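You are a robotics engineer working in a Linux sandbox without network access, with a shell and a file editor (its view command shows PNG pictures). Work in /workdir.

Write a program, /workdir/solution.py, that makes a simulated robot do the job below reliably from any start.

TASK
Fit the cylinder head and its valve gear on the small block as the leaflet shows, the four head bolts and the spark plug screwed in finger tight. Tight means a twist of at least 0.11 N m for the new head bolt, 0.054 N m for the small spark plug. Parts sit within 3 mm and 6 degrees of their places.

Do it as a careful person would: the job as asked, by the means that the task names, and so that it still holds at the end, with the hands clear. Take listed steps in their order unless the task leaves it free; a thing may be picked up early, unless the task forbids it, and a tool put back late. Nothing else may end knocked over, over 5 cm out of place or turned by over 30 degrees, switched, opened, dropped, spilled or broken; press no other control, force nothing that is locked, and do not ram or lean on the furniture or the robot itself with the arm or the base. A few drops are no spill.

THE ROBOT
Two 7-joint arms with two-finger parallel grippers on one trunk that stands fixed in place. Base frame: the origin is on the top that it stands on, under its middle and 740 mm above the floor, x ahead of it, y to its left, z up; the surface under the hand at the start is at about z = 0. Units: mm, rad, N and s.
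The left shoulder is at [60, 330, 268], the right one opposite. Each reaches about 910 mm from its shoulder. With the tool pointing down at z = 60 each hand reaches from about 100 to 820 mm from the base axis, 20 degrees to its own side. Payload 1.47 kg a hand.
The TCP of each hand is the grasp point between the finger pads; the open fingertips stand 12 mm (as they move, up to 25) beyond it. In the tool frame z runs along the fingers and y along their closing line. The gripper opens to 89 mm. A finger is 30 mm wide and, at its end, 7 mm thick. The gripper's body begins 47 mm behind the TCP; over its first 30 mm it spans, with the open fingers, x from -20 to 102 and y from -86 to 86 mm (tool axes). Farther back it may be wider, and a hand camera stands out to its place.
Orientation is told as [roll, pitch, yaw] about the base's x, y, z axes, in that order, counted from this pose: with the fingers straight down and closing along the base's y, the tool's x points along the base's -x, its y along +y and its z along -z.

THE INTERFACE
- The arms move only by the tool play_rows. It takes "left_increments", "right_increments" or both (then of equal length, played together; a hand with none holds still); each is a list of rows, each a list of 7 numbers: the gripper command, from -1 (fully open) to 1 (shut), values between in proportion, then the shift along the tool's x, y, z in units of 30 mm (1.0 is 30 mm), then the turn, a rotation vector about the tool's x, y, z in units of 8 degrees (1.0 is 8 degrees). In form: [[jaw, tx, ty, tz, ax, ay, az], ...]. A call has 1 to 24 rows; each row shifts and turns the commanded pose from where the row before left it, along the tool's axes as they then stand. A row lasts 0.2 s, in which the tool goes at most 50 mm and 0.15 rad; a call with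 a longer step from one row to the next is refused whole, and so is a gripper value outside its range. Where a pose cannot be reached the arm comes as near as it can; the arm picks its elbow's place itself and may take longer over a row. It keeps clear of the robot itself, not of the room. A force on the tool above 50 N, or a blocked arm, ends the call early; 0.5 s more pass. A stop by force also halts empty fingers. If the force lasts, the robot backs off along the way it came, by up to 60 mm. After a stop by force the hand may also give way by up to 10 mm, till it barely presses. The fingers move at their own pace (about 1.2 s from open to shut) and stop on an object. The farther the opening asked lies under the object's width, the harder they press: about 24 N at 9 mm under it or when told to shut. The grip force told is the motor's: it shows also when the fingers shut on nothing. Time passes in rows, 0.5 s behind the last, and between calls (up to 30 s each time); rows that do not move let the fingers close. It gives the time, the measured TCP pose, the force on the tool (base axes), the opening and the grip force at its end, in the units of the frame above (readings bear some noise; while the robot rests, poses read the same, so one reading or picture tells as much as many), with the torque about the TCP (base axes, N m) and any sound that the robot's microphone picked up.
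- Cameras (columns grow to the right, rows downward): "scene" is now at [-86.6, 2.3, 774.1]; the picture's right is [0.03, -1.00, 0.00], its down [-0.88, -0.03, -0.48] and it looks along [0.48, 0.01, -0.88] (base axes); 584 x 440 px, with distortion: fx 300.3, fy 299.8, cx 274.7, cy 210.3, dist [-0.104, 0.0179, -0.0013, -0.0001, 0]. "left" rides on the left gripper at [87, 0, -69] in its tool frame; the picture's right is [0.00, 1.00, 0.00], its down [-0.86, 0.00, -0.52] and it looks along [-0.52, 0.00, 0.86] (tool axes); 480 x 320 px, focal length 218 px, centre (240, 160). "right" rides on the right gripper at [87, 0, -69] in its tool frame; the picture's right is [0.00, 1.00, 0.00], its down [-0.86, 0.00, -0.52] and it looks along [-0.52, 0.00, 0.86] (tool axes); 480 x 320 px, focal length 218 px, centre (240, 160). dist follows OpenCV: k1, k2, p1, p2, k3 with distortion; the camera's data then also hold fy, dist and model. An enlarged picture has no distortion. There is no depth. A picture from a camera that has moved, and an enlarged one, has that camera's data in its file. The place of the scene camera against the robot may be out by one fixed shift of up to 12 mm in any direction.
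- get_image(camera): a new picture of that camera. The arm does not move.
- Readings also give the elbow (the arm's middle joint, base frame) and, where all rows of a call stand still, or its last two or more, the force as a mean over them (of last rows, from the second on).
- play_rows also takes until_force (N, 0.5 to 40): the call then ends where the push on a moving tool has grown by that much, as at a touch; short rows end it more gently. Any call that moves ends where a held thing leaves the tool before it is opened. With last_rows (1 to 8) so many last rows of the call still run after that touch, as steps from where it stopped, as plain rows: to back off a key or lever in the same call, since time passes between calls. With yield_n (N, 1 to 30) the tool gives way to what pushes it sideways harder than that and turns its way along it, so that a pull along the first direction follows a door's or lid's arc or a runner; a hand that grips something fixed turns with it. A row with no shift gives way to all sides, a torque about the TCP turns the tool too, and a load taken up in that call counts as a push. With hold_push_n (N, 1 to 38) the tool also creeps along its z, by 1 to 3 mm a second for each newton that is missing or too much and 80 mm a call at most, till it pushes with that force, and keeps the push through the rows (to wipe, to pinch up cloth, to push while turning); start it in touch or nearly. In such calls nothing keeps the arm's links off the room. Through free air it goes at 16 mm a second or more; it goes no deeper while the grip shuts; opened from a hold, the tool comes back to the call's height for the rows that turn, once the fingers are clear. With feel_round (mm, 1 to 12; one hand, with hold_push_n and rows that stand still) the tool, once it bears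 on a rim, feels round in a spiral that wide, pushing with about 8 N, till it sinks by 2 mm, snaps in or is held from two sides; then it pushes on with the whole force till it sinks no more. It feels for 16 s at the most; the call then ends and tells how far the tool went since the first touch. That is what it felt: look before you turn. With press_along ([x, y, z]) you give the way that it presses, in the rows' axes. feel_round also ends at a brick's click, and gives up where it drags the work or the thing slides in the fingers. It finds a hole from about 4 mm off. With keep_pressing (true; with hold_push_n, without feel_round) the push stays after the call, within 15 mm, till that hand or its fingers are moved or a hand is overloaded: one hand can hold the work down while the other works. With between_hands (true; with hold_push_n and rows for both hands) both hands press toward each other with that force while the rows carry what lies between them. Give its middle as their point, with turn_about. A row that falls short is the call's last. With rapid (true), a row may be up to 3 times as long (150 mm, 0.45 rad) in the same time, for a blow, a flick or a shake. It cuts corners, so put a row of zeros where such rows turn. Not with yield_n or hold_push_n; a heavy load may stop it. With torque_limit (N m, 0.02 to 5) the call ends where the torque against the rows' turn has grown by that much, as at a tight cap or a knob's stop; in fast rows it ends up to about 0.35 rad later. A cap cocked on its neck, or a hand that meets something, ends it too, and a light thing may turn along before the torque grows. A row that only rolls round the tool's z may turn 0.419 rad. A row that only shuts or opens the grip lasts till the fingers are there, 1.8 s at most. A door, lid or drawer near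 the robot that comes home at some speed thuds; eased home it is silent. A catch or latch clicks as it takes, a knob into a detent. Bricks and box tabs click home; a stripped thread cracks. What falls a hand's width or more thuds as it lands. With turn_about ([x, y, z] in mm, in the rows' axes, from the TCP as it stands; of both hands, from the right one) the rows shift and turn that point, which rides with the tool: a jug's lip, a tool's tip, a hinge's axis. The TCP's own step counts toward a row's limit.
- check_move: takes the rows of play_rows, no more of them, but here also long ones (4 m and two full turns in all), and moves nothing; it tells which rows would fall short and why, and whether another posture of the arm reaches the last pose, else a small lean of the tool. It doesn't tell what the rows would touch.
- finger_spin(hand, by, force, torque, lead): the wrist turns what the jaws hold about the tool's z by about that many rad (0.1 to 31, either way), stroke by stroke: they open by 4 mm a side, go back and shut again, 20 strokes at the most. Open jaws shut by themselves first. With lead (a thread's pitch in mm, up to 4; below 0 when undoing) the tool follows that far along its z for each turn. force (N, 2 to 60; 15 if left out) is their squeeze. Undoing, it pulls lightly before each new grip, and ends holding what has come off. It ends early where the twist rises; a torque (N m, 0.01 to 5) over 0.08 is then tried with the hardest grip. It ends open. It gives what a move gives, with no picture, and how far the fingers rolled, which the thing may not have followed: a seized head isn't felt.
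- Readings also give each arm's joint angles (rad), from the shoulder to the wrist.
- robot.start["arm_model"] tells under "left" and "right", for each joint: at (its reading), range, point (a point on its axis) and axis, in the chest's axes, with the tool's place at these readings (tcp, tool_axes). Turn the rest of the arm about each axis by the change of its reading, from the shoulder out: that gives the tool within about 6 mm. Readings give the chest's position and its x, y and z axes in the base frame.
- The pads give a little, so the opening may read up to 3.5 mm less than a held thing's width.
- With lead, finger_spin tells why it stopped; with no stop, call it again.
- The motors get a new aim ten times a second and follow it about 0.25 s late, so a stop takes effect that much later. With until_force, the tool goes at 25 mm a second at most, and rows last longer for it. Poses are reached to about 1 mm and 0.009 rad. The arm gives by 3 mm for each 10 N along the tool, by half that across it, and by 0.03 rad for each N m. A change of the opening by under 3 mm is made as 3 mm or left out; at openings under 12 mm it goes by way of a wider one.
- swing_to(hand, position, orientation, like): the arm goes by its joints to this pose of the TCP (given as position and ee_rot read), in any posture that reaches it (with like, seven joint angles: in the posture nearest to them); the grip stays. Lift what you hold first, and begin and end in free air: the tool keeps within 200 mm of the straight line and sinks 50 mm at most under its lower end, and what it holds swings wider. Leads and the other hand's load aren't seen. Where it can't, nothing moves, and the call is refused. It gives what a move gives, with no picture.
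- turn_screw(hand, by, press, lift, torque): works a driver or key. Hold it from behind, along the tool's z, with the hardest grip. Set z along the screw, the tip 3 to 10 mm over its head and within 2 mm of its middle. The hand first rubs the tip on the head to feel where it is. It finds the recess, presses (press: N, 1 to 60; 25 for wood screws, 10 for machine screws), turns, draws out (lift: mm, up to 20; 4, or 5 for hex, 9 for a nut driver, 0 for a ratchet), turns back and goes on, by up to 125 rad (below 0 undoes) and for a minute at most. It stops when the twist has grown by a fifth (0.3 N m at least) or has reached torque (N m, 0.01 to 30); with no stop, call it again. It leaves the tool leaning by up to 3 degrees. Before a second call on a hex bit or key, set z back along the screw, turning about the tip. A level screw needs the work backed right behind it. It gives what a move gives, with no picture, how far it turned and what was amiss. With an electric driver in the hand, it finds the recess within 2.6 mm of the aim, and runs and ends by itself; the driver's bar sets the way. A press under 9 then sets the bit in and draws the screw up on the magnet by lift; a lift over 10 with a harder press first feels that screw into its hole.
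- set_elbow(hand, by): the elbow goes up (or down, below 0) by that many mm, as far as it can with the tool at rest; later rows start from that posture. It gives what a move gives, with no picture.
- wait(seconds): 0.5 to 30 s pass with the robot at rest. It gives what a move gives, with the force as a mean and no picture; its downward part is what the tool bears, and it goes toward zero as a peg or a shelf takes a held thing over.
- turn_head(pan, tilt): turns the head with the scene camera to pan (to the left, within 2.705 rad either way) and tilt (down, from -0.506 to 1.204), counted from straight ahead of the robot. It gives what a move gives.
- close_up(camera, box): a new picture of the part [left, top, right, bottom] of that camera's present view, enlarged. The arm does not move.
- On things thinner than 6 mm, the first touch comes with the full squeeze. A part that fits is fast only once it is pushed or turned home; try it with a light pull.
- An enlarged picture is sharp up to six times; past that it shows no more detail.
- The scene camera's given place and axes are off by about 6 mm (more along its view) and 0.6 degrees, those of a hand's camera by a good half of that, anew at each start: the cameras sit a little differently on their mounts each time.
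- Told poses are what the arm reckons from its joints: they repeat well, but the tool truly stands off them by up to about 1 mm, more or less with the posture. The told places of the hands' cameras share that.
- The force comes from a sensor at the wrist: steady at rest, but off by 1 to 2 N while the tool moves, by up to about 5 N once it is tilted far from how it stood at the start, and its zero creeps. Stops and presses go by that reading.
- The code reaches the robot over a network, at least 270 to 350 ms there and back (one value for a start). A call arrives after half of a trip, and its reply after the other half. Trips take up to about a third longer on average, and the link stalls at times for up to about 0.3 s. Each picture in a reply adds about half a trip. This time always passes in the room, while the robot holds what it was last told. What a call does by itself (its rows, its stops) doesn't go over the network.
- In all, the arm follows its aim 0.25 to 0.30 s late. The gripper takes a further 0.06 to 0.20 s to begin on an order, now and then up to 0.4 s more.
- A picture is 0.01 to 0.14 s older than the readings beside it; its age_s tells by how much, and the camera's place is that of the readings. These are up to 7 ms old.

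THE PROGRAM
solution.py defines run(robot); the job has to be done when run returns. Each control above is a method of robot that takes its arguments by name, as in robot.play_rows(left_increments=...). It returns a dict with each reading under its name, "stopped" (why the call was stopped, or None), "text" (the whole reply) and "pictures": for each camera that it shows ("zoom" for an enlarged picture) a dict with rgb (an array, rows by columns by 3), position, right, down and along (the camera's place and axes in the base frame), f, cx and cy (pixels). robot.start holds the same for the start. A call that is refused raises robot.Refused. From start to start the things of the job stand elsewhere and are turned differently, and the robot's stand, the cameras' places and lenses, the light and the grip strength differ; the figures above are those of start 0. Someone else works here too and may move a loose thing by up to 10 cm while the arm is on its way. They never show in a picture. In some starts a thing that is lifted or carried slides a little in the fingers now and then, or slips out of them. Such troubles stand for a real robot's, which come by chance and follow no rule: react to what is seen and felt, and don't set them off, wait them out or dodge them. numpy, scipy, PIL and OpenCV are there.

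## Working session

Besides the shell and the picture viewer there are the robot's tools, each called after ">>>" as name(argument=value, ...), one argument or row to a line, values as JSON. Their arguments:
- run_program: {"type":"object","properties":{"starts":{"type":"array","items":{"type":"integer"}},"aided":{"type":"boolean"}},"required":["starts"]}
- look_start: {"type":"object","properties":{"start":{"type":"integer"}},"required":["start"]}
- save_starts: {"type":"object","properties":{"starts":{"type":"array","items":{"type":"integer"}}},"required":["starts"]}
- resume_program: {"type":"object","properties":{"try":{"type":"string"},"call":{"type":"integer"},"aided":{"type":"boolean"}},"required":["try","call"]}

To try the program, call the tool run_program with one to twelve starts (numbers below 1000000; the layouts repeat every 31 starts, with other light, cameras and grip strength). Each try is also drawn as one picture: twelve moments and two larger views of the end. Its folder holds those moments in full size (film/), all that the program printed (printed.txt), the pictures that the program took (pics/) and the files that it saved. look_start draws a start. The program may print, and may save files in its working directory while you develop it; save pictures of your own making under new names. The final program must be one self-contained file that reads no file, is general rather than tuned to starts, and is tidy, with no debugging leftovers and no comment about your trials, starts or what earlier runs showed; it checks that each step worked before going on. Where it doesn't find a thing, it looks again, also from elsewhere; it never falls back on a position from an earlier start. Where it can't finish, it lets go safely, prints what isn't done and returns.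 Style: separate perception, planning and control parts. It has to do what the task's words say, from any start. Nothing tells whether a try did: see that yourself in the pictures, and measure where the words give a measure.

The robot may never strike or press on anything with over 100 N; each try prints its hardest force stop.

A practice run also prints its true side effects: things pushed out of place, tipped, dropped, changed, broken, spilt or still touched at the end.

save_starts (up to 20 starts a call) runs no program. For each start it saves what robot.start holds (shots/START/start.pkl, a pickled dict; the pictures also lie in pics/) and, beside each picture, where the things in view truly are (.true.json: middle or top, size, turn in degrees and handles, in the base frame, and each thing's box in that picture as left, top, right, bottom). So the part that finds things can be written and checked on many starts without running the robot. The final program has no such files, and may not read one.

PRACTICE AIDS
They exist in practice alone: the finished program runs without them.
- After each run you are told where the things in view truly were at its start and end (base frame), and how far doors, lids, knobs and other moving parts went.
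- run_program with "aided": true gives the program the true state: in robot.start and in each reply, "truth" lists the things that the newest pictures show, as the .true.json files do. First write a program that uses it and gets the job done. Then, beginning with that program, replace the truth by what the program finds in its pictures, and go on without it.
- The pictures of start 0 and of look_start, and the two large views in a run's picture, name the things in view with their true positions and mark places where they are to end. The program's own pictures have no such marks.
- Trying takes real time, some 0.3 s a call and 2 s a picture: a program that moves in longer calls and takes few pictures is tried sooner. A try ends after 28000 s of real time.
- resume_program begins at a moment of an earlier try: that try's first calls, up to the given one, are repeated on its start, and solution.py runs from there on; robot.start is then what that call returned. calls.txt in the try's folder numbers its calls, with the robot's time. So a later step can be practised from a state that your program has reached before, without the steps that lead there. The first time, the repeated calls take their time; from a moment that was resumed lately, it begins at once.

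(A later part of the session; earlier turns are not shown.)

```bash
cd /workdir; cat src/d1_plan.py src/d2_routes.py
```

```text
# ----------------------------------------------------------------------------------------------
# Planning: the leaflet's steps, and how a part is taken and where it is put
# ----------------------------------------------------------------------------------------------

@dataclass
class Thread:
    length: float           # how far the part is screwed in from where it is set down
    torque: float           # N m to screw it in with
    tips: float             # the height on the part of the fingertips that turn it
    pitch: float = 1.25


@dataclass(eq=False)
class Step:
    """One picture of the leaflet."""
    kind: Kind
    base: Kind              # the part that the seats are counted from
    places: list            # of its seats
    z: float
    entry: float            # how far above its seat the part is clear of all that guides it
    rim: float              # how far above its seat the surface lies that fingertips can land on
    push: float             # N to seat it with
    slack: float = 7.0      # how far the hand may stop short, as it does when the part has sunk in the fingers
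    drop: float = 4.5       # how far above its seat it may be let go
    play: float = 3.0       # how far beside its seat it may be left
    thread: Thread = None
    snug: bool = False      # whether it has less room than the camera can tell, so that its way is felt for

    def seat(self, scene, place):
        return scene.fitted_ones(self.base)[0].pose @ Pose((*place, self.z))


STEPS = [
    Step(DOWEL, BLOCK, DOWEL_HOLES, DECK - 12, entry=12, rim=12, push=8),
    Step(GASKET, BLOCK, [(0, 0)], DECK, entry=12, rim=0, push=4, slack=3),
    Step(HEAD, BLOCK, [(0, 0)], DECK + 2, entry=10, rim=0, push=10, slack=3),
    Step(SPRING, HEAD, BORES, 12, entry=19, rim=20.3, push=3),
    Step(TAPPET, HEAD, BORES, 19.9, entry=15, rim=11.6, push=4, slack=4.5, play=2.2, snug=True),
    Step(CAMSHAFT, HEAD, [(-3, 0)], 45, entry=16, rim=0, push=5, slack=4),
    Step(CAP, HEAD, [(-38, 0), (38, 0)], 46, entry=10, rim=0, push=4, slack=3, play=1.8),
    Step(WASHER, HEAD, BOLT_HOLES, 60, entry=2, rim=0, push=3, slack=4, play=1.8),
    Step(BOLT, HEAD, BOLT_HOLES, -2, entry=65, rim=65, push=4, drop=32, thread=Thread(8, 0.2, 79.8)),
    Step(PLUG, HEAD, [PLUG_HOLE], 12.2, entry=8, rim=8, push=4, slack=5.5, thread=Thread(4.2, 0.1, 56.5)),
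]


@dataclass
class Hold:
    """A place at which a kind of part can be taken."""
    point: tuple            # the middle of what lies between the pads
    bite: float             # how far the fingertips go past it; below 0, how far they stop short of it
    width: int
    shift: float            # how far it may lie from the middle of the pads
    yaws: tuple = tuple(range(0, 360, 15))
    cost: float = 0.0
    seats: bool = True      # whether the part can go to its seat in this hold, or only to the bench
    endwise: bool = False   # whether the fingers close along its z, and not across it at one of the yaws

    @property
    def closings(self):
        return np.array([Z, -Z] if self.endwise else [heading(yaw + 90) for yaw in self.yaws])


HOLDS = {
    DOWEL: [Hold((0, 0, 18.5), 4.5, 10, 11)],
    GASKET: [Hold((0, y, 1), 4, 23, 0, (0, 180)) for y in (-32.6, 32.6)],
    HEAD: [Hold((0, 0, 26.5), 4.5, 30, 10, (0, 180))] + [Hold((x, 0, 40), 7, 18, 4, (90, 270), seats=False) for x in (-38, 38)],
    SPRING: [Hold((0, 0, 19), 2.2, 17, 10), Hold((0, 0, 17), 8, 17, 10)],
    TAPPET: [Hold((0, 0, 12.5), 4, 22, 10), Hold((0, 0, 11), 8, 22, 10)],
    CAMSHAFT: [Hold((-52, 0, 0), -12, 6, 0, (90, 270)), Hold((-52, 0, 0), -14.5, 6, 0, (90, 270), cost=12),
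               Hold((41, 0, 0), 7, 19, 3, (0, 180), seats=False)],
    CAP: [Hold((0, 0, 8.5), 5, 56, 9, (0, 180)), Hold((0, 0, 8.5), 5, 18, 9, (90, 270))],
    WASHER: [Hold((0, 0, 1.2), 2.2, 18, 10, (0, 180)),
             Hold((0, 0, 1.2), 2.2, 18, 10, (*range(45, 136, 15), *range(225, 316, 15)), cost=10)],
    BOLT: [Hold((0, 0, 81), 4, 14, 8, tuple(range(30, 360, 60)))],
    PLUG: [Hold((0, 0, 57), 7, 11, 8)],
}
FALLEN_HOLDS = {
    DOWEL: [Hold((0, 0, 18.5), 4.2, 10, 11, (90, 270)), Hold((0, 0, 12), 4.2, 24, 12, seats=False, endwise=True)],
    GASKET: [replace(hold, bite=1.8) for hold in HOLDS[GASKET]],
    SPRING: [Hold((0, 0, 18), 7.5, 17, 10, (90, 270)), Hold((0, 0, 11), 7, 21, 10, seats=False, endwise=True)],
    TAPPET: [Hold((0, 0, 9), 7, 22, 10, (90, 270), seats=False), Hold((0, 0, 8), 7, 16, 8, seats=False, endwise=True)],
    CAP: [Hold((0, 0, 7), 6, 56, 9, (0, 180), seats=False)],
    BOLT: [Hold((0, 0, 57), 6, 8, 11, (90, 270))],
    PLUG: [Hold((0, 0, 57), 6.5, 11, 8, (90, 270))],
}
LEANS = (0, -12, 12, -24, 24, -35, 35, -45, 45)
STEEPEST_LEAN = 48


@dataclass(eq=False)
class Transfer:
    """A way to move a part: to its seat, with a turn that its shape leaves free, or else to a spot on the bench."""
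    side: str
    part: Part
    hold: Hold
    lean: float
    grasp: Pose = None      # the tool in the part's frame
    opening: int = 0        # while the fingers come down
    turn: Pose = None
    spot: Pose = None

    @property
    def pick(self):
        return self.part.pose @ self.grasp

    @property
    def can_seat(self):
        from_above = self.part.kind is CAMSHAFT or -self.grasp.R[2, 2] > np.cos(np.radians(STEEPEST_LEAN))
        return self.hold.seats and from_above

    def place(self, step, seat, grasp=None):
        """The tool's pose when the part is down, or when the fingertips land before it is."""
        tool = (self.spot or seat @ self.turn) @ (grasp or self.grasp)
        if self.spot and self.part.kind in SQUAT_KINDS and tool.tilt > 24:
            tool = tool.turned(unit(np.cross(Z, tool.R[:, 2])), 22, self.spot(self.part.kind.middle))
        tips = tool([[x, 0, fingertip(self.hold.width)] for x in (-HALF_FINGER, HALF_FINGER)])
        return tool.shifted(max(0, (0 if self.spot else seat.p[2] + step.rim) - tips[:, 2].min()) * Z)

    def drop(self, step, seat, grasp=None):
        """How far the part falls when it is let go."""
        return (self.place(step, seat, grasp) @ (grasp or self.grasp).inverse()).p[2] - (self.spot or seat).p[2]


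def holds_of(part):
    fallen = not part.on_stand if part.kind is GASKET else not part.upright
    return fallen and FALLEN_HOLDS.get(part.kind) or HOLDS[part.kind]


def picks(part, hold, lean):
    """The poses of a tool that leans so much about its closing line at a hold, each with its cost."""
    point, depth = part.pose(hold.point), fingertip(hold.width)
    unrolled = part.pose.R @ rotation(X, -roll_of(part.pose) * (part.kind is CAMSHAFT))
    closings = hold.closings @ unrolled.T
    for closing in closings[abs(closings[:, 2]) < 0.6]:
        down = unit(closing[2] * closing - Z)
        axes = rotation(closing, lean) @ np.transpose([np.cross(closing, down), closing, down])
        if hold.bite < 0:
            yield 0, Pose(point + (hold.bite - depth) * axes[:, 2], axes)
            continue
        for shift in {share * hold.shift for share in (-1, -0.5, 0, 0.5, 1)}:
            lost = HALF_FINGER * abs(axes[2, 0]) + shift * axes[2, 0]
            if lost < 1.1 * hold.bite:
                tips = point + (lost - hold.bite) * Z - shift * axes[:, 0]
                yield (shift / 4) ** 2 + 15 * (lost / hold.bite) ** 2, Pose(tips - depth * axes[:, 2], axes)


def seat_turns(kind):
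    """The turns that a part may be seated with, each with its cost. A rolled camshaft has to be taken again."""
    if kind is CAMSHAFT:
        return [(100 * (roll != 0) + 2.5 * abs(roll), Pose(R=rotation(X, roll))) for roll in range(-180, 180, 5)]
    return [(0, Pose.level((0, 0, 0), yaw)) for yaw in np.arange(0, 360, kind.period or 15)]


def bench_poses(part):
    """The poses about the origin that a part can be set down in: upright or on the way there, and as it lies."""
    poses = [] if part.kind.stand else [Pose()] if part.upright or part.on_side else list(part.kind.fallen)
    if (part.kind.stand or not part.upright) and not (part.on_stand or part.on_block):
        poses.append(part.pose.shifted(-np.array([*part.middle[:2], part.corners[:, 2].min()])))
    return [pose.turned(Z, yaw, np.zeros(3)) for pose in poses for yaw in range(0, 360, 60)]


def strain(side, tool):
    """How awkward a pose is for an arm; infinite where it is out of reach or the robot is in its own way."""
    wrist = tool(-200 * Z) - 200 * Z
    radius, twist = apart(wrist, SHOULDER[side]), abs(wrist_twist(side, tool))
    heights = (30, 130, 250, 370, 430)
    spare = min(radius - np.interp(wrist[2], heights, (172, 150, 130, 110, 110)),
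                np.interp(wrist[2], heights, (722, 715, 680, 620, 570)) - radius)
    by_other, by_mast = apart(wrist, SHOULDER[OTHER_SIDE[side]]), off_segment(MAST, SHOULDER[side], wrist)
    by_foot = np.hypot(*(tool(HAND_CORNERS) - SHOULDER['left' if tool.p[1] > 0 else 'right']).T[:2]).min()
    if spare < 0 or twist > 170 or tool.tilt > STEEPEST_LEAN or by_other < 175 or by_mast < 105 or by_foot < 66:
        return np.inf
    excesses = ((50 - spare) / 7, twist / 90, (twist - 135) / 4, (270 - by_other) / 8, (135 - by_mast) / 3, (90 - by_foot) / 1.5)
    return sum(max(0, excess) ** 2 for excess in excesses)


def effort(side, tool, shunned):
    """The strain of a pose, and more where it is like one of the (side, pose) pairs that did not work."""
    return strain(side, tool) + sum(
        15 + 150 * max(0, 1 - np.linalg.norm(other.turn_to(tool)) / 40)
        for other_side, other in shunned if other_side == side and np.linalg.norm(other.p - tool.p) < 45)


def crowding(scene, tool, width, besides):
    """The cost of how near the hand comes to each other thing, the fingers and the rest of it taken apart."""
    points, cost = hand_points(width), 0.0
    tips = points[:, 2] > -22
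    for room in scene.clearances(tool(points), besides):
        if room.min() < -4:
            return np.inf
        for gaps, needed, wanted in ((room[tips], 1, 6), (room[~tips], 3, 18)):
            cost += 30 * max(0, 1 - gaps.min() / wanted) ** 2 + 40 * max(0, needed - gaps.min())
            cost += np.maximum(wanted - gaps, 0).mean()
    return cost


def cheapest(*stages):
    """The least total cost of a chain of choices, and its last choice.

    Each stage gives the (cost, choice) pairs that can follow a choice of the stage before.
    """
    queue, serial = [(0.0, 0, 0, None)], 0
    while queue:
        cost, _, depth, choice = heappop(queue)
        if depth == len(stages):
            return cost, choice
        for extra, option in stages[depth](choice):
            if np.isfinite(extra):
                serial += 1
                heappush(queue, (cost + extra, serial, depth + 1, option))
    return np.inf, None


class Planner:
    """Finds the easiest way to bring one of some parts to a seat, or to where it is easier to take."""

    STOPOVER_COSTS = (80, 350, 350, 350, 350, np.inf)     # by how many there have been

    def __init__(self, scene, step, seat, parts, sides, shunned, stopovers):
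        self.scene, self.step, self.seat, self.parts = scene, step, seat, parts
        self.sides = sides          # the cost of using each arm
        self.shunned = shunned      # arms and poses that did not work
        self.stopover_cost = self.STOPOVER_COSTS[stopovers]
        self.turns, self.places, self.onward_costs, self.end_costs = seat_turns(step.kind), {}, {}, {}

    def best(self):
        return cheapest(self._holds, self._picks, self._openings, self._aims, self._ends, self._room_at_end)

    def _open_places(self, side):
        """A few places on the bench, each with a cost for being tight, awkward for an arm or far from the seat."""
        places = np.array([(x, y, 0) for x in range(160, 621, 20) for y in range(-620, 621, 20)], float)
        room = self.scene.open_ground(places) - self.step.kind.radius
        reach, onward = (np.hypot(*(places - point).T[:2]) for point in (SHOULDER[side], self.seat.p))
        costs = np.maximum(0, 80 - room) / 2 + np.maximum(0, abs(reach - 400) - 130) / 3 + onward / 12
        chosen, avoided = [], [tool.p for _, tool in self.shunned]
        for index in np.argsort(costs):
            if len(chosen) < 4 and room[index] > 10 and all(apart(places[index], place) > 90 for place in avoided):
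                chosen.append((costs[index], places[index]))
                avoided.append(places[index])
        return chosen

    def _onward_cost(self, part, spot):
        there = Part(part.kind, spot)
        key = (part, *there.middle.round(), *(spot.R.round(2).ravel() if there.period else ()))
        if key not in self.onward_costs:
            scene = self.scene.supposing(there, part)
            planner = Planner(scene, self.step, self.seat, [there], self.sides, self.shunned, -1)
            taking = min(cheapest(planner._holds, planner._picks, planner._openings)[0], 250 * (1 - spot.R[2, 2]))
            self.onward_costs[key] = min(planner.best()[0], 600 + taking)
        return self.onward_costs[key]

    def _holds(self, _):
        for side, part, lean in product(self.sides, self.parts, LEANS):
            for hold in holds_of(part):
                if hold.seats or np.isfinite(self.stopover_cost):
                    cost = self.sides[side] + hold.cost + 14 * (lean != 0) + (lean / 8) ** 2
                    yield cost, Transfer(side, part, hold, lean)

    def _picks(self, way):
        for cost, tool in picks(way.part, way.hold, way.lean):
            way = replace(way, grasp=way.part.pose.inverse() @ tool)
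            if way.can_seat or np.isfinite(self.stopover_cost):
                cost += effort(way.side, tool, self.shunned)
                for spare in (12, 7):
                    yield cost + 12 - spare, replace(way, opening=way.hold.width + spare)

    def _openings(self, way):
        through_bore = [way.part] if way.part.kind is GASKET else []
        yield crowding(self.scene, way.pick, way.opening, through_bore), way

    def _aims(self, way):
        """To the seat or to the bench. A round part that is cocked in its hole is best stood on the bench first."""
        cocked = way.part.on_block and way.part.kind in (DOWEL, TAPPET)
        if way.can_seat:
            yield 250 * cocked, (way, self._on_seat)
        yield self.stopover_cost, (way, self._on_bench)

    def _on_seat(self, way):
        return [(cost, replace(way, turn=turn)) for cost, turn in self.turns]

    def _on_bench(self, way):
        if way.side not in self.places:
            self.places[way.side] = self._open_places(way.side)
        for (cost, place), pose in product(self.places[way.side], bench_poses(way.part)):
            spot = pose.shifted(place)
            yield cost + self._onward_cost(way.part, spot), replace(way, spot=spot)

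    def _ends(self, aim):
        way, ends_of = aim
        for cost, end in ends_of(way):
            tool, drop = end.place(self.step, self.seat), end.drop(self.step, self.seat)
            if drop <= (self.step.drop if end.turn else 10 if way.part.kind in SQUAT_KINDS else 2.5):
                yield cost + effort(way.side, tool, self.shunned) + (tool.tilt / 8) ** 2, end

    def _room_at_end(self, way):
        tool = way.place(self.step, self.seat).shifted(2 * Z)
        key = (*tool.p.round(1), *tool.R[:, :2].ravel().round(2), way.hold.width)
        if key not in self.end_costs:
            self.end_costs[key] = crowding(self.scene, tool, way.hold.width + 6, self.parts)
        yield self.end_costs[key], way


@dataclass
class Drag:
    """A way to slide a part out of a tight place, under the shut fingertips."""
    side: str
    part: Part
    pick: Pose              # the tool as it touches the part
    by: np.ndarray
    opening: int = 0


def plan_drag(scene, part, sides, shunned):
    """The easiest drag to more room. A round part goes along its axis, or it would roll out from under the fingers."""
    column = part.middle + np.outer(np.arange(0, 30, 0.5), Z)
    top = column[part.distance(column) < 0.3][-1]
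    rolls = part.on_side and part.kind is not CAP

    def room(by):
        return scene.open_ground(part.corners + by, [part]).min()

    def strokes(_):
        now = room(0)
        for angle in bearing(part.pose.R[:, 2]) + np.array([0, 180]) if rolls else range(0, 360, 20):
            for length in range(10, 171, 10):
                then = room(length * heading(angle))
                if then < min(now, 2) - 4:
                    break
                if then > now + 8:
                    yield length / 4 + 4 * max(0, 30 - then), length * heading(angle)

    def touches(by):
        for side, yaw, lean, shift in product(sides, range(0, 360, 30), LEANS[:5], (-10, 0, 10)):
            axes = Pose.tool(top, yaw) @ Pose(R=rotation(Y, lean))
            tool = axes @ Pose((-shift, 0, -fingertip(0)))
            if axes([[end - shift, 0, 0] for end in (-HALF_FINGER, HALF_FINGER)])[:, 2].min() > part.middle[2]:
                cost = sides[side] + (lean / 4) ** 2 + (shift / 3) ** 2 + strain(side, tool.shifted(by))
                yield cost + effort(side, tool, shunned), Drag(side, part, tool, by)

    def passages(drag):
        yield sum(crowding(scene, drag.pick.shifted(share * drag.by), 0, [part]) for share in (0, 0.3, 0.6, 1)) / 2, drag

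    return cheapest(strokes, touches, passages)[1]


def plan_move(scene, step, seat, parts, sides, shunned, stopovers):
    """The best transfer or, where the fingers have no room round a part on the bench, a drag."""
    _, way = Planner(scene, step, seat, parts, sides, shunned, stopovers).best()
    if way and crowding(scene, way.pick, way.opening, [way.part]) < 200:
        return way
    drags = (plan_drag(scene, part, sides, shunned) for part in parts if not (part.on_stand or part.on_block))
    return next(filter(None, drags), way)


def screw_grasp(scene, step, part, sides):
    """The arm and the tool's pose with which a screw that stands in its hole is best turned."""
    hold = HOLDS[part.kind][0]
    tools = [Pose.tool(part.pose.p + (step.thread.tips + fingertip(hold.width)) * Z, part.pose.yaw + yaw) for yaw in hold.yaws]
    return cheapest(lambda _: ((sides[side] + strain(side, tool), (side, tool)) for side in sides for tool in tools),
                    lambda choice: [(crowding(scene, choice[1], hold.width + 8, [part]), choice)])[1]


# ----------------------------------------------------------------------------------------------
# Planning: routes and viewpoints
# ----------------------------------------------------------------------------------------------

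def bulk(width, held):
    """Points all over the hand and what it holds, also where that may sink to, in the tool's frame."""
    points = hand_points(round(width))
    if held is None:
        return points
    load = np.vstack([held.pose(solid.surface(12)) for solid in held.kind.solids])
    return np.vstack([points, load, load + 10 * Z])


def depth_in_rack(part):
    return max(0.0, part.kind.stand - part.corners[:, 2].min()) if part.on_stand else 0.0


def free_height(scene, tool, points, margin):
    """The lowest height, from the tool's own up, at which these points of it have room."""
    for rise in range(0, 320, 10):
        if scene.clearance(tool(points) + rise * Z) > margin:
            break
    return tool.p[2] + rise


def sweep(side, start, twist, goal):
    """Poses from start to goal in even steps round the shoulder and clear of it, which never wind the wrist up."""
    def polar(tool, turn):
        azimuth = bearing(tool.p - SHOULDER[side])
        lean = rotation(Z, -azimuth) @ Pose.tool(tool.p, tool.yaw).turn_to(tool)
        return np.array([azimuth, turn, apart(tool.p, SHOULDER[side]), tool.p[2], *lean])

    first, last = polar(start, twist), polar(goal, wrist_twist(side, goal))
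    change = last - first
    length = np.linalg.norm([np.radians(change[0]) * max(first[2], last[2]), change[2], change[3]])
    count = int(np.ceil(max(1, length / 38, (abs(change[0] + change[1]) + np.linalg.norm(change[4:])) / 8)))
    poses = []
    for azimuth, turn, radius, z, *lean in first + np.linspace(0, 1, count + 1)[:, None] * change:
        upright = Pose.tool(SHOULDER[side] + max(radius, 165) * heading(azimuth) + z * Z, azimuth + turn + 180)
        poses.append(upright.turned(rotation(Z, azimuth) @ lean, 1))
    return poses


def with_pauses(start, path):
    """The path with a pause at each sharp corner, which the arm would else cut."""
    legs = unit(np.diff([tool.p for tool in [start] + path], axis=0))
    sharp = (legs[:-1] * legs[1:]).sum(1) < 0.6
    return [tool for tool, pause in zip(path, [*sharp, False]) for _ in range(3 if pause else 1)]


def route(scene, side, start, twist, goal, points):
    """Poses that lead from start to goal over all that stands between, and no higher than needed."""
    poses = sweep(side, start, twist, goal)
    floor = min(105, 40 + apart(start.p, goal.p) / 2)
    needed = [free_height(scene, tool.shifted(max(0, floor - tool(points)[:, 2].min()) * Z), points, 14) for tool in poses]
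    needed = ndimage.maximum_filter1d(np.where(needed > np.array([tool.p[2] for tool in poses]) + 1, needed, 0), 3)
    heights = np.maximum(needed, [tool.p[2] for tool in poses])
    heights = np.minimum(np.maximum.accumulate(heights), np.maximum.accumulate(heights[::-1])[::-1])
    path = [Pose((*tool.p[:2], z), tool.R) for tool, z in zip(poses, heights)] + [goal]
    return with_pauses(start, [tool for before, tool in zip([start] + path, path)
                               if np.linalg.norm(tool.p - before.p) + np.linalg.norm(before.turn_to(tool)) > 0.3])


def transfer_routes(scene, way, start, twist, place, entry):
    """The poses that lead from start to a transfer's pick, and those that lead from start by there to its place."""
    above = way.pick.shifted((30 + depth_in_rack(way.part)) * Z)
    there = route(scene, way.side, start, twist, above, bulk(way.opening, None))
    laden = bulk(way.hold.width, Part(way.part.kind, way.grasp.inverse()))
    onward = route(scene, way.side, above, wrist_twist(way.side, above), place.shifted((entry + 4) * Z), laden)
    return there + [way.pick], there + onward + [place]


def viewpoint(target, yaw, height, lean):
    """The upright tool whose camera looks at a target from this height, so many degrees off the vertical."""
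    axes = Pose.tool((0, 0, 0), yaw)
    return axes.shifted(target + height * Z + axes(X) * height * np.tan(np.radians(lean)) - axes(HAND_CAMERA.p))


def viewpoints(scene, side, target, yaw, width, height=170, lean=12):
    """Poses in reach and in the clear that show a target, those most like the wish first."""
    options = []
    for turn, rise, slant in product((0, -30, 30, -70, 70, -110, 110, -150, 150, 180), (0, 35, 70, 120), (0, 10, 20)):
        tool = viewpoint(target, yaw + turn, height + rise, lean + slant * np.sign(28 - lean))
        options.append((abs(turn) / 2 + rise / 8 + slant + strain(side, tool) / 2, tool))
    for cost, tool in sorted(options, key=lambda option: option[0]):
        if np.isfinite(cost) and scene.clearance(tool(hand_points(round(width)))) > 14:
            if not any(part.hides(target[None] + 2 * Z, tool(HAND_CAMERA.p))[0] for part in scene.parts if part.distance(target) > 3):
                yield tool


def park_pose(side):
    azimuth = 65 * SIDE_SIGN[side]
    return Pose.tool(SHOULDER[side] + 330 * heading(azimuth) + 400 * Z, azimuth + 180)


def survey_poses(side, again):
    """A sweep high over the arm's half of the bench; when it has to look again, from other places."""
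    xs, ys, yaw = ((170, 310, 450, 560), (600, 330, 60), 180) if again else ((220, 400, 580), (480, 150), 180)
    places = [(x, y * SIDE_SIGN[side], 370) for index, y in enumerate(ys) for x in xs[::(-1) ** index]]
    return [tool for tool in (Pose.tool(place, yaw) for place in places) if np.isfinite(strain(side, tool))]


def calibration_viewpoints(scene, side):
    """The choices for views of the deck from two heights at each of three turns of the wrist."""
    deck = scene.block.pose(DECK * Z)
    wishes = ((-90, 170, 17), (-90, 270, 30), (0, 170, 30), (0, 270, 12), (90, 270, 30), (90, 170, 17))
    return [viewpoints(scene, side, deck, plain_yaw(side, deck) + twist, FULL_OPENING, height, lean) for twist, height, lean in wishes]
```

```bash
cd /workdir; cat src/e_control.py
```

```text
# ----------------------------------------------------------------------------------------------
# Control
# ----------------------------------------------------------------------------------------------

class Setback(Exception):
    """A try at something went wrong; another one may succeed. `tool` is a pose that did not work."""

    def __init__(self, what, tool=None):
        super().__init__(what)
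        self.tool = tool


class Defeat(Exception):
    """The job cannot be finished."""


class Arm:
    """Moves one arm to poses in the base frame and takes pictures with its camera."""

    ROW_MM, ROW_DEGREES, ROWS_PER_CALL = 30.0, 8.0, 24

    def __init__(self, robot, side, readings):
        self.robot, self.side, self.readings = robot, side, readings
        self.aim = self.pose
        self.jaw = self._jaw_for(self.width)
        self.camera = Camera()

    # Readings

    def _reading(self, name):
        return self.readings[f'{self.side}_{name}']

    @property
    def pose(self):
        axes = Rotation.from_euler('xyz', self._reading('ee_rot')).as_matrix() @ TOOL_DOWN
        return Pose(self._reading('position'), axes)

    @property
    def width(self):
        return self._reading('grip_width')

    @property
    def twist(self):
        """The wrist's turn from the middle of its range."""
        last_joint = np.degrees(self._reading('joint angles')[6]) * SIDE_SIGN[self.side]
        twist = wrist_twist(self.side, self.pose)
        return twist + 360 * round((last_joint - twist) / 360)

    # Rows

    @staticmethod
    def _jaw_for(width):
        return float(np.clip(1 - 2 * width / FULL_OPENING, -1, 1))

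    def _rows(self, goals, step, turn):
        """Rows through the goals, rounded as the robot rounds them, each with the pose it ends at."""
        rows, at = [], self.aim
        for goal in goals:
            start, spin = at, at.turn_to(goal)
            count = int(np.ceil(max(np.linalg.norm(goal.p - start.p) / step, np.linalg.norm(spin) / turn, 1)))
            for share in np.arange(1, count + 1) / count:
                wanted = Pose(start.p + share * (goal.p - start.p), rotation(spin, share) @ start.R)
                shift = (at.R.T @ (wanted.p - at.p)).round(1)
                angles = (at.R.T @ at.turn_to(wanted)).round(1)
                at = at @ Pose(shift, rotation(angles, 1))
                row = [self.jaw, *(shift / self.ROW_MM), *(angles / self.ROW_DEGREES)]
                rows.append(([float(value) for value in row], at))
        return rows

    def _call(self, control, **arguments):
        try:
            reply = getattr(self.robot, control)(**arguments)
        except self.robot.Refused as refusal:
            raise Setback(f'{control} was refused: {refusal}') from refusal
        self.readings.update(reply)
        return reply

    def _play(self, rows, **options):
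        return self._call('play_rows', **{f'{self.side}_increments': rows}, **options)

    def _still(self, count, **options):
        return self._play([[self.jaw] + [0.0] * 6] * count, **options)

    def _anchor(self):
        """Keeps the reckoned aim within the arm's known play of the measured pose."""
        pose = self.pose
        spin = np.clip(pose.turn_to(self.aim), -0.25, 0.25)
        self.aim = Pose(pose.p + np.clip(self.aim.p - pose.p, -0.5, 0.5), rotation(spin, 1) @ pose.R)

    # Moves

    def can_reach(self, goals):
        goals = goals or [self.aim]
        for thin in range(1, len(goals) + 1):
            rows = [row for row, _ in self._rows(goals[::-thin][::-1], 600, 120)]
            if len(rows) <= self.ROWS_PER_CALL:
                break
        return 'fall short' not in self._call('check_move', **{f'{self.side}_increments': rows})['text']

    def move(self, *goals, step=45.0, turn=8.3, **guard):
        """Goes through the goals. Tells whether it got to the last one."""
        rows = self._rows(goals, step, turn)
        for first in range(0, len(rows), self.ROWS_PER_CALL):
            batch = rows[first:first + self.ROWS_PER_CALL]
            reply = self._play([row for row, _ in batch], **guard)
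            if reply['stopped'] or 'out of reach' in reply['text']:
                self.aim = self.pose
                return False
            self.aim = batch[-1][1]
        self._anchor()
        return True

    def settle(self, goal):
        """Goes to a goal nearby in free air and corrects what is left of the error."""
        for _ in range(3):
            if np.abs(goal.p - self.pose.p).max() < 0.55 and np.abs(self.pose.turn_to(goal)).max() < 0.3:
                break
            self.move(goal)

    def rise(self, by, **options):
        """Goes straight up or, where the robot is in its own way, back along the fingers."""
        return self.move(self.aim.shifted(by * Z), **options) or self.move(self.aim @ Pose(-by * Z), **options)

    def press(self, force, seconds, **options):
        """Creeps straight down until the tool pushes with this force, and more where a lean blurs its feel."""
        if self.aim.tilt > 2:
            options['press_along'] = (-self.aim.R[2]).round(3).tolist()
        self._still(int(np.clip(seconds / 0.2, 2, self.ROWS_PER_CALL)), hold_push_n=force + self.aim.tilt // 12, **options)
        self.aim = self.pose

    def grip(self, width):
        self.jaw = self._jaw_for(width)
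        self._still(1)

    def spin(self, radians, thread):
        """Screws what stands between the fingers in or, below 0, out. Tells why it stopped, if it did."""
        reply = self._call('finger_spin', hand=self.side, by=radians, torque=thread.torque,
                           lead=float(np.sign(radians) * thread.pitch))
        self.aim, self.jaw = self.pose, self._jaw_for(self.width)
        return reply['stopped']

    def swing(self, goal):
        """Goes by the joints to an upright goal, into the plain posture with the elbow up."""
        azimuth = float(np.radians(bearing(goal.p - SHOULDER[self.side])))
        self._call('swing_to', hand=self.side, position=goal.p.tolist(), orientation=[0.0, 0.0, float(np.radians(goal.yaw))],
                   like=[-SIDE_SIGN[self.side] * azimuth, -0.4, 0.0, 1.9, 0.0, 1.6, 0.0])
        self.aim = self.pose

    # Pictures

    def pictures(self, left, top, width, tiles=1):
        """Enlarged views that tile a box of the camera's picture."""
        wide = 3 * int(np.ceil(width / tiles / 3))
        high = wide * 2 // 3
        left, top = int(np.clip(left, 0, 480 - tiles * wide)), int(np.clip(top, 0, 320 - tiles * high))
        views = []
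        for row, column in np.ndindex(tiles, tiles):
            x, y = left + column * wide, top + row * high
            reply = self._call('close_up', camera=self.side, box=[x, y, x + wide, y + high])
            views.append(View(reply['pictures']['zoom'], self.camera, Part(fingers(round(self.width)), self.pose)))
        return views

    def overview(self):
        """All that the camera sees beside the fingers."""
        return self.pictures(102, 6, 276, tiles=2)

    def pictures_of(self, points, margin, tiles=1):
        """Enlarged views that take in these points, and so many mm round them."""
        seen = (self.pose @ HAND_CAMERA @ self.camera.mount).inverse()(points)
        depths = np.maximum(seen[:, 2:], 20)
        pixels = (240, 160) + HAND_FOCAL * seen[:, :2] / depths
        room = HAND_FOCAL * margin / depths
        low, high = np.clip([(pixels - room).min(0), (pixels + room).max(0)], 0, (480, 320))
        width = np.clip(max((high - low) * (1, 1.5)), 80 * tiles, 474)
        return self.pictures(*((low + high) / 2 - (width / 2, width / 3)), width, tiles)


class Hands:
    """Takes one arm at a time about the bench while the other is parked, and handles parts with it."""

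    HOVER = 30.0

    def __init__(self, robot, scene):
        readings = dict(robot.start)
        self.arms = {side: Arm(robot, side, readings) for side in SIDE_SIGN}
        self.scene = scene
        self.blocks = {}        # the block's pose as each arm reckons it, once its camera is calibrated
        self.arm = None         # the arm that is out
        self.held = None        # the part in its hand, in the tool's frame
        self.held_width = 0.0

    @property
    def grasp(self):
        """The tool in the held part's frame."""
        return self.held.pose.inverse()

    # Getting about

    def path(self, goal):
        arm = self.arm
        return route(self.scene, arm.side, arm.aim, arm.twist, goal, bulk(arm.width, self.held))

    def visit(self, tools):
        """Goes to the first of these poses that the arm can get to. Tells whether there was one."""
        paths = (self.path(tool) for tool in islice(tools, 10))
        return any(self.arm.can_reach(path) and self.arm.move(*path) for path in paths)

    def travel(self, goal):
        for _ in range(2):
            arrived = self.arm.move(*self.path(goal))
            self.check_hold()
            if arrived:
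                return
            self.arm.rise(50)
        raise Setback(f'the {self.arm.side} arm did not get through', goal)

    def fold(self, arm):
        """Parks an arm by its joints, from high over the bench."""
        arm.move(Pose((min(arm.aim.p[0], 380), arm.aim.p[1], 400), arm.aim.R))
        arm.swing(park_pose(arm.side))

    def park(self):
        if self.arm:
            goal = park_pose(self.arm.side)
            if self.arm.move(*self.path(goal)):
                with suppress(Setback):
                    self.arm.swing(goal)
            else:
                self.arm.rise(150)
                self.fold(self.arm)
        self.arm = None

    def use(self, side):
        if self.arm is not self.arms[side]:
            self.park()
            self.arm = self.arms[side]
        if side in self.blocks:
            self.scene.see_block_at(self.blocks[side])

    def sides(self):
        """The cost of going on with each arm that is fit for work."""
        return {side: 8 * (self.arms[side] is not self.arm) for side in self.blocks}

    def in_turn(self):
        return sorted(self.arms, key=lambda side: self.arms[side] is not self.arm)

    # Handling

    def hover(self, tool, opening):
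        self.arm.grip(opening)
        self.travel(tool.shifted(self.HOVER * Z))

    def reach_down(self, tool):
        """Lowers the open fingers from where they hover, the last bit slowly."""
        arm = self.arm
        arm.settle(tool.shifted(self.HOVER * Z))
        if arm.move(*(tool.shifted(height * Z) for height in (4, 2.7, 1.6, 0.7, 0)), step=5, until_force=6):
            arm.settle(tool)
        elif arm.pose.p[2] > tool.p[2] + 2:
            arm.rise(self.HOVER, step=12)
            raise Setback('the fingers met something', tool)

    def take(self, way):
        """Closes on a part from where the hand hovers, and lifts it."""
        arm, part = self.arm, way.part
        self.reach_down(way.pick)
        arm.grip(0)
        width = arm.width
        if abs(width - way.hold.width) > 3.5:
            self.let_go(way.opening)
            self.scene.lose(part)
            raise Setback(f'the fingers missed the {part.kind.name}', way.pick)
        planned, point = way.grasp.inverse(), way.hold.point
        actual = arm.pose.inverse() @ part.pose
        self.held, self.held_width = Part(part.kind, planned.shifted((actual(point) - planned(point)) * [1, 0, 1])), width
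        self.scene.loose.remove(part)
        lifted = arm.rise(self.HOVER + depth_in_rack(part), step=12)
        self.check_hold()
        if not lifted:
            raise Setback(f'the {part.kind.name} did not come up', way.pick)

    def drag(self, way):
        """Sets the shut fingertips on a part from where the hand hovers, and slides it along."""
        arm = self.arm
        arm.settle(way.pick.shifted(self.HOVER * Z))
        arm.move(way.pick.shifted(5 * Z), step=5, until_force=6)
        touching = abs(self.lower(way.pick.shifted(-2 * Z), push=5) - 2) < 4
        start = arm.aim.shifted(-1.5 * Z)
        if touching:
            arm.move(start, start.shifted(way.by), step=5, until_force=18)
        way.part.pose = way.part.pose.shifted((arm.pose.p - start.p) * [1, 1, 0])
        arm.rise(self.HOVER, step=12)
        if not touching:
            raise Setback('the fingers met something', way.pick)

    def check_hold(self):
        if self.held and self.arm.width < self.held_width - 3:
            part, self.held = self.held.moved(self.arm.pose), None
            self.scene.lose(part)
            raise Setback(f'the {part.kind.name} slipped out of the fingers')

    def lower(self, goal, push):
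        """Presses down until the tool is at the goal or sinks no more. Gives the mm that it stays above it."""
        arm = self.arm
        for _ in range(5):
            before = arm.pose.p[2] - goal.p[2]
            arm.press(push, 1.2 + max(0, before) / 14)
            self.check_hold()
            left = arm.pose.p[2] - goal.p[2]
            if left < 0.7 or before - left < 0.4:
                break
        return left

    def approach(self, goal, entry):
        """Brings the held part to just above where its guides begin, the last bit straight down."""
        above = goal.shifted((entry + 4) * Z)
        self.travel(above.shifted(14 * Z))
        if self.arm.move(above, step=4, until_force=8):
            self.arm.settle(above)

    def insert(self, goal, entry, push, slack):
        """Presses the held part down through its guides, feeling round if it lands beside. Tells whether it went in."""
        self.approach(goal, entry)
        left = self.lower(goal, push)
        if left > slack and entry > slack:
            self.arm.press(push + 4, 2, feel_round=3)
            left = self.lower(goal, push)
        return left <= slack

    def ease_in(self, goal, entry, push, slack):
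        """Dabs the held part down in a widening spiral, and presses only where it gets past the first edge."""
        arm, highest = self.arm, entry - 1.4
        self.approach(goal, entry)
        for count in range(36):
            aim = goal.shifted(0.65 * np.sqrt(count) * heading(137.5 * count))
            arm.settle(Pose((*aim.p[:2], arm.pose.p[2]), aim.R))
            arm.move(aim.shifted((entry - 8) * Z), step=0.7, until_force=2.5)
            self.check_hold()
            left = arm.pose.p[2] - goal.p[2]
            if left < highest - 1.2 and self.lower(aim, push) <= slack:
                return True
            highest = max(highest, left)
            arm.rise(goal.p[2] + highest + 3 - arm.pose.p[2], step=5)
        return False

    def let_go(self, opening):
        self.arm.grip(opening)
        self.held = None
        self.arm.rise(self.HOVER, step=12)

    def release(self):
        self.let_go(self.held_width + 7)

    def screw_in(self, thread):
        """Turns the screw between the fingers till it stops. Tells whether it is tight and how far the hand sank."""
        start = self.arm.pose.p[2]
        for _ in range(4):
            stopped = self.arm.spin(31, thread)
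            if stopped:
                break
        return 'torque asked for' in (stopped or ''), start - self.arm.pose.p[2]
```

```bash
cd /workdir; cat src/f_job.py
```

```text
# ----------------------------------------------------------------------------------------------
# The job: looking
# ----------------------------------------------------------------------------------------------

class Eyes:
    """Takes the hands' cameras to where they are needed, and keeps the scene up to date."""

    def __init__(self, hands):
        self.hands, self.scene = hands, hands.scene
        self.sweeps = 0
        self.doubted = []       # places where a view from the side did not bear out the one from above

    # The whole bench

    def sweep_bench(self):
        """Views of the whole bench, from other places than the last time."""
        hands, views = self.hands, []
        for side in hands.in_turn():
            hands.use(side)
            own = [view for tool in survey_poses(side, self.sweeps % 2) if hands.visit([tool]) for view in hands.arm.overview()]
            if own and hands.arm.camera.wood is None:
                hands.arm.camera.wood = bench_hue(own)
            views += own
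        self.sweeps += 1
        return views

    def calibrate(self, side, sweep):
        hands, block = self.hands, self.scene.block
        hands.use(side)
        deck, camera = block.pose(BLOCK.edges[:, 0]), hands.arm.camera
        views = [view for tools in calibration_viewpoints(self.scene, side) if hands.visit(tools)
                 for view in hands.arm.pictures_of(deck, 12)]
        if len(views) < 5:
            views += [view for view in sweep if view.camera is camera and view.shows(deck.mean(0), 20)]
        block = calibrate(camera, views, block)
        if block:
            hands.blocks[side] = block.pose

    def get_bearings(self):
        hands, scene, views = self.hands, self.scene, []
        for arm in hands.arms.values():
            hands.fold(arm)
        while scene.block is None and self.sweeps < 2:
            views += self.sweep_bench()
            scene.find_block(views)
        if scene.block is None:
            raise Defeat('the block is not in sight')
        scene.map_heights(views)
        for side in hands.in_turn():
            self.calibrate(side, views)
        if not hands.blocks:
            raise Defeat('neither camera sees the block well')
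        hands.use(min(hands.blocks, key=hands.sides().get))
        scene.take_stock(views)

    def survey(self):
        self.scene.take_stock(self.sweep_bench())

    def seek(self, kind, near):
        """Looks round a place for a part that is gone. Tells whether it was found."""
        hands, scene, before, views = self.hands, self.scene, self.scene.loose_ones(kind), []
        for turn in (-40, 40):
            yaw = plain_yaw(hands.arm.side, near) + turn
            if hands.visit(viewpoints(scene, hands.arm.side, near * [1, 1, 0], yaw, hands.arm.width, 340, 20)):
                views += hands.arm.overview()
        scene.find_missing(kind, views)
        if scene.loose_ones(kind) == before and apart(near, scene.block.pose.p) < 130:
            self.seek_on_work(kind)
        found = [part for part in scene.loose_ones(kind) if part not in before]
        if found and found[0].on_stand and apart(found[0].middle, near) > 12:
            self.survey()
        return bool(found)

    def seek_on_work(self, kind):
        scene, views = self.scene, []
        work = (scene.fitted_ones(HEAD) or [Part(GASKET, scene.block.pose.shifted(DECK * Z))])[0]
        for turn in (-70, 0, 70):
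            views += self.look_at(work, plain_yaw(self.hands.arm.side, work.middle) + turn, lean=22, height=190)
        scene.take_in(kind, search_work(kind, views, scene.parts) if views else [])

    # Single parts

    def look_at(self, part, yaw, lean=12, height=None):
        """Goes above a part and takes a picture of it; none where no viewpoint is in reach."""
        hands, corners = self.hands, part.corners
        top = np.array([*part.middle[:2], corners[:, 2].max()])
        tools = viewpoints(self.scene, hands.arm.side, top, yaw, hands.arm.width, height or 140 + part.kind.radius / 2, lean)
        return hands.arm.pictures_of(corners, 12) if hands.visit(tools) else []

    def sight(self, part, views, reach, trust=1.0, **plays):
        """Moves a part to where the views show it, or with less trust only part of the way. Tells whether they show it."""
        if not views:
            return False
        score, seen = locate(part, views, self.scene.besides(part), reach, 30 if part.period == 60 else 6, **plays)
        if score > convincing(part):
            part.pose = part.pose.turned(part.pose.turn_to(seen.pose), trust).shifted(trust * (seen.pose.p - part.pose.p))
        return score > convincing(part)

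    def study_shaft(self, shaft, views):
        """Measures the camshaft's height, slope and roll from above and from two or three more sides."""
        arm, along = self.hands.arm, bearing(shaft.pose.R[:, 0])
        lobes = arm.pictures_of(shaft.pose([(-18, 0, 0), (24, 0, 0)]), 15)
        for yaw in sorted(along + np.array([-65, 65, 180]), key=lambda yaw: wrap(yaw - plain_yaw(arm.side, shaft.middle))):
            slanted = self.look_at(shaft, yaw, lean=42, height=125)
            views = views + slanted
            lobes += arm.pictures_of(shaft.pose([(-18, 0, 0), (24, 0, 0)]), 15) if slanted else []
        self.sight(shaft, views, 3, height_play=10, tip_play=3)
        shaft.pose = read_roll(shaft, lobes, self.scene.besides(shaft))

    def study_fallen(self, part, views):
        """Measures, from above and from two more sides, how a part lies that may have fallen. Tells whether it is there."""
        yaw, others = self.hands.arm.pose.yaw, self.scene.besides(part)
        views = self.look_at(part, yaw - 60, lean=28) + self.look_at(part, yaw + 60, lean=28) + views
        score, seen = locate_fallen(part, views, others, 8, 12)
        if score > convincing(part):
            part.pose = (right_way_up(seen, views[-1:], others) if part.kind.hollow and not part.on_side else seen).pose
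        return score > convincing(part)

    def examine(self, way):
        """Measures a loose part from above. Gives the views."""
        part = way.part
        views = self.look_at(part, way.pick.yaw)
        if not views:
            raise Setback(f'no view of the {part.kind.name}', way.pick)
        fallen = self.scene.lost_ones(part.kind) and not (part.on_stand or part.on_block)
        if not (self.study_fallen(part, views) if fallen else self.sight(part, views, 8)) and not part.on_block:
            self.scene.lose(part)
            self.seek(part.kind, part.middle)
            raise Setback(f'the {part.kind.name} is not where it was')
        if part.kind is CAMSHAFT:
            self.study_shaft(part, views)
        return views

    def confirm(self, part, from_above):
        """Checks, from where the hand hovers, that a part is still there and as high as it was taken to be."""
        views, others = self.hands.arm.pictures_of(part.corners, 8), self.scene.besides(part)
        if share_in_sight(part, views[0], others) < 0.4 or any(apart(part.middle, place) < 3 for place in self.doubted):
            return
        score, seen = locate(part, views, others, 2.5, 3)
        if score > 0.8 * convincing(part) and apart(seen.middle, part.middle) < 2:
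            return
        _, seen = locate(part, from_above + views, others, 2, 3, height_play=10)
        score = min(agreement(seen, [view], others)[0] for view in from_above + views)
        if score < 0.8 * convincing(part) or seen.corners[:, 2].min() < -2:
            self.doubted.append(part.middle)
            raise Setback(f'the {part.kind.name} has moved')
        part.pose = seen.pose

    def watch_load(self, hold):
        """Sees how the held part lies between the pads by now."""
        hands, tool = self.hands, self.hands.arm.pose
        part = hands.held.moved(tool)
        part = follow_slide(part, hands.arm.pictures_of(part.corners, 8), part.pose(hold.point), tool.R[:, 1])
        hands.held = part.moved(tool.inverse())

    def look_over(self, part):
        """Measures a part on the block from above, and with it what it lies on. Tells whether the part was seen."""
        arm, scene = self.hands.arm, self.scene
        heads = scene.fitted_ones(HEAD)
        aslant = arm.pictures_of(part.corners, 10) if part.kind in (DOWEL, GASKET, HEAD, TAPPET, CAP) else []
        wide = self.look_at((heads or [part])[0], arm.pose.yaw, height=190)
        for other in heads + scene.bare_washers():
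            if other is not part:
                self.sight(other, wide, 4, trust=0.5 if other.kind is HEAD else 1)
        close = arm.pictures_of(part.corners, 10) if wide and part.kind.radius < 50 else wide
        seen = self.sight(part, close, 4) or self.sight(part, close, 14)
        if aslant and close:
            seen |= self.notice_height(part, aslant + close)
        if seen and part.kind is CAMSHAFT:
            self.study_shaft(part, close)
        return seen or self.sight(part, self.look_at(part, arm.pose.yaw + 70), 6)

    def notice_height(self, part, views):
        """Tells whether views from two places show a part higher than it should be, and if so lifts it there."""
        others = self.scene.besides(part)
        score, seen = locate(part, views, others, 2, height_play=10, tip_play=4 * bool(part.period))
        clearly = score > max(0.8 * convincing(part), agreement(part, views, others)[0] + 0.05)
        higher = clearly and seen.middle[2] > part.middle[2] + 3.5
        if higher:
            part.pose = seen.pose
        return higher

    def gauge(self, part):
        """Measures how high a part stands, from where the hand hovers and from above."""
        arm = self.hands.arm
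        self.sight(part, arm.pictures_of(part.corners, 10) + self.look_at(part, arm.pose.yaw), 2, height_play=10)


# ----------------------------------------------------------------------------------------------
# The job: the leaflet, step by step
# ----------------------------------------------------------------------------------------------

class Job:
    TRIES = 10
    ROLL_PLAY = 3.5

    def __init__(self, robot):
        self.scene = Scene()
        self.hands = Hands(robot, self.scene)
        self.eyes = Eyes(self.hands)
        self.tight = []
        self.corrections = Counter()    # per seat, how often its part had to be taken again

    def do(self):
        self.eyes.get_bearings()
        for index, step in enumerate(STEPS):
            for _ in range(len(step.places) + 4):
                vacancies = self.vacancies(STEPS[:index + 1])
                if vacancies:
                    self.fill(*vacancies[0])
            if self.vacancies(STEPS[:index + 1]):
                raise Defeat('the parts do not stay on their seats')
            for part in self.scene.fitted_ones(step.kind) if step.thread else ():
                self.tighten(step, part)

    def vacancies(self, steps):
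        return [(step, place) for step in steps for place in step.places if not self.filled(step, place)]

    def filled(self, step, place):
        return bool(self.scene.fitted_ones(step.base) and self.scene.fitted_at(step.kind, step.seat(self.scene, place).p))

    def undone(self):
        screws = [part for step in STEPS if step.thread for part in self.scene.fitted_ones(step.kind)]
        return ([f'fit a {step.kind.name}' for step, _ in self.vacancies(STEPS)]
                + [f'tighten a {part.kind.name}' for part in screws if part not in self.tight])

    # Fitting

    def fill(self, step, place):
        """Puts a part on one seat."""
        hands, shunned, stopovers = self.hands, [], 0
        for _ in range(self.TRIES):
            way = None
            try:
                way, views = self.prepare(step, place, shunned, stopovers)
                hands.hover(way.pick, way.opening)
                self.eyes.confirm(way.part, views)
                if isinstance(way, Drag):
                    hands.drag(way)
                elif way.spot:
                    hands.take(way)
                    self.set_down(step, way)
                    stopovers += 1
                else:
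                    hands.take(way)
                    self.seat(step, place, way)
            except Setback as setback:
                print(f'Trying again: {setback}.')
                shunned += [(hands.arm.side, setback.tool)] if setback.tool and hands.arm else []
                if way and way.part not in self.scene.parts:
                    self.recover(step, place, way)
            if self.filled(step, place):
                return
        raise Defeat(f'the {step.kind.name} could not be fitted')

    def supply(self, kind):
        """The loose parts to choose from; one that lies askew on the block comes first."""
        scene = self.scene
        for attempt in range(4):
            if not scene.loose_ones(kind):
                scene.lost = scene.lost if attempt < 2 else scene.lost[-1:]
                self.eyes.survey()
            if not scene.loose_ones(kind):
                self.eyes.seek_on_work(kind)
        if not scene.loose_ones(kind):
            raise Defeat(f'no {kind.name} is in sight')
        return [part for part in scene.loose_ones(kind) if part.on_block] or scene.loose_ones(kind)

    def prepare(self, step, place, shunned, stopovers):
        """Plans a transfer that rests on a close look at its part, and that the arm says it can go."""
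        hands, parts, views, seen_by = self.hands, self.supply(step.kind), [], None
        for _ in range(16):
            way = plan_move(self.scene, step, step.seat(self.scene, place), parts, hands.sides(), shunned, stopovers)
            if way is None:
                break
            hands.use(way.side)
            if seen_by != way.side:
                hands.arm.grip(way.opening)
                parts, views, seen_by = [way.part], self.eyes.examine(way), way.side
                continue
            if isinstance(way, Drag):
                return way, views
            goal = way.place(step, step.seat(self.scene, place))
            paths = transfer_routes(self.scene, way, hands.arm.aim, hands.arm.twist, goal, step.entry)
            refused = next((path[-1] for path in paths if not hands.arm.can_reach(path)), None)
            if refused is None:
                return way, views
            shunned.append((way.side, refused))
        hands.park()
        for part in parts:
            if not part.on_block:
                self.scene.lose(part)
        raise Setback(f'no way to take the {step.kind.name}')

    def set_down(self, step, way, back=False):
        """Puts the held part on its new spot of the bench, or back where it was."""
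        hands, part = self.hands, way.part
        pose = part.pose if back else way.spot
        goal = pose @ hands.grasp if back else way.place(step, None, hands.grasp)
        if not hands.insert(goal, depth_in_rack(Part(part.kind, pose)) + 6, push=4, slack=8) and not back:
            hands.arm.rise(hands.HOVER, step=12)
            raise Setback(f'something lies under the {part.kind.name}', goal)
        hands.release()
        part.pose = pose
        self.scene.loose.append(part)

    def recover(self, step, place, way):
        """After a setback on the way, puts a part back where it was taken from, or looks for it if it got away."""
        hands, scene = self.hands, self.scene
        with suppress(Setback):
            if hands.held:
                return self.set_down(step, way, back=True)
        if hands.held:
            raise Defeat(f'the {step.kind.name} cannot be put back')
        last_seen, seat = scene.lost[-1].middle, step.seat(scene, place)
        hands.arm.rise(hands.HOVER, step=12)
        if not self.eyes.seek(step.kind, last_seen) and way.turn and apart(last_seen, seat.p) < 25:
            self.inspect(step, place, Part(step.kind, seat @ way.turn), meant=False)

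    def seat(self, step, place, way):
        """Puts the held part on its seat and looks at it."""
        hands, scene, part = self.hands, self.scene, way.part
        seat = step.seat(scene, place)
        washer = scene.fitted_at(WASHER, seat.p) if step.kind is BOLT else None
        aim = seat.shifted((washer.pose.p - seat.p) * [0.5, 0.5, 0]) if washer else seat
        if step.kind in WIDE_KINDS:
            hands.travel(way.place(step, aim, hands.grasp).shifted((step.entry + 18) * Z))
            self.eyes.watch_load(way.hold)
        goal = way.place(step, aim, hands.grasp)
        insert = hands.ease_in if step.snug else hands.insert
        if not insert(goal, step.entry - way.drop(step, aim, hands.grasp), step.push, step.slack):
            hands.arm.move(goal.shifted((step.entry + 8) * Z), step=12)
            raise Setback(f'the {step.kind.name} does not go in', goal)
        part.pose = Pose((*(hands.arm.pose @ hands.held.pose).p[:2], seat.p[2]), (seat @ way.turn).R)
        hands.release()
        if not self.inspect(step, place, part, meant=abs(roll_of(way.turn)) < 1):
            scene.lose(part)
            if not self.eyes.seek(step.kind, seat.p):
                scene.fitted.append(part)

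    def inspect(self, step, place, part, meant):
        """Looks for a part on its seat, and at the washers round it. Tells whether it was seen."""
        scene = self.scene
        scene.fitted.append(part)
        if not self.eyes.look_over(part):
            scene.fitted.remove(part)
            return False
        self.review(step, place, part, meant)
        for washer in scene.bare_washers():
            if min(apart(washer.pose.p, step.seat(scene, hole).p) for hole in BOLT_HOLES) > 2.8:
                scene.loosen(washer)
        return True

    def review(self, step, place, part, meant):
        """Counts a part as loose again unless it lies well on its seat; each correction makes the test milder."""
        off = step.seat(self.scene, place).inverse() @ part.pose
        faults = [apart(off.p, (0, 0)) / step.play, off.p[2] / 3, abs(roll_of(off)) / self.ROLL_PLAY]
        if max(faults) > 1 + 0.35 * self.corrections[step, place]:
            self.corrections[step, place] += meant
            self.scene.loosen(part)

    # Tightening

    def tighten(self, step, part):
        """Screws a part in until it is tight and down."""
        hands, eyes, thread = self.hands, self.eyes, step.thread
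        width = HOLDS[step.kind][0].width
        for _ in range(4):
            try:
                choice = screw_grasp(self.scene, step, part, hands.sides())
                if choice is None:
                    break
                side, tool = choice
                hands.use(side)
                hands.arm.grip(width + 8)
                eyes.sight(part, eyes.look_at(part, tool.yaw), 5)
                _, tool = screw_grasp(self.scene, step, part, {side: 0}) or choice
                hands.hover(tool, width + 8)
                hands.reach_down(tool)
                tight, sunk = hands.screw_in(thread)
                hands.arm.rise(hands.HOVER + 10, step=12)
                home = step.seat(self.scene, (0, 0)).p[2] - thread.length
                part.pose = part.pose.shifted(-np.clip(sunk, 0, max(0, part.pose.p[2] - home)) * Z)
                if not tight or part.pose.p[2] > home + 2:
                    eyes.gauge(part)
                    part.pose.p[2] = np.clip(part.pose.p[2], home, home + thread.length)
                if tight and part.pose.p[2] < home + 2.5:
                    self.tight.append(part)
                    return
            except Setback as setback:
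                print(f'Trying again: {setback}.')
        raise Defeat(f'the {step.kind.name} could not be tightened')

    def withdraw(self):
        """Lets go of what is held, low over the bench, and parks the arm."""
        hands = self.hands
        with suppress(Setback):
            if hands.held:
                hands.lower(hands.arm.pose.shifted(-hands.arm.pose.p[2] * Z), push=4)
                hands.release()
        with suppress(Setback):
            hands.park()


def run(robot):
    job = Job(robot)
    try:
        job.do()
    except (Setback, Defeat) as reason:
        print(f'Stopped: {reason}. Not done: {"; ".join(job.undone())}.')
    job.withdraw()
```

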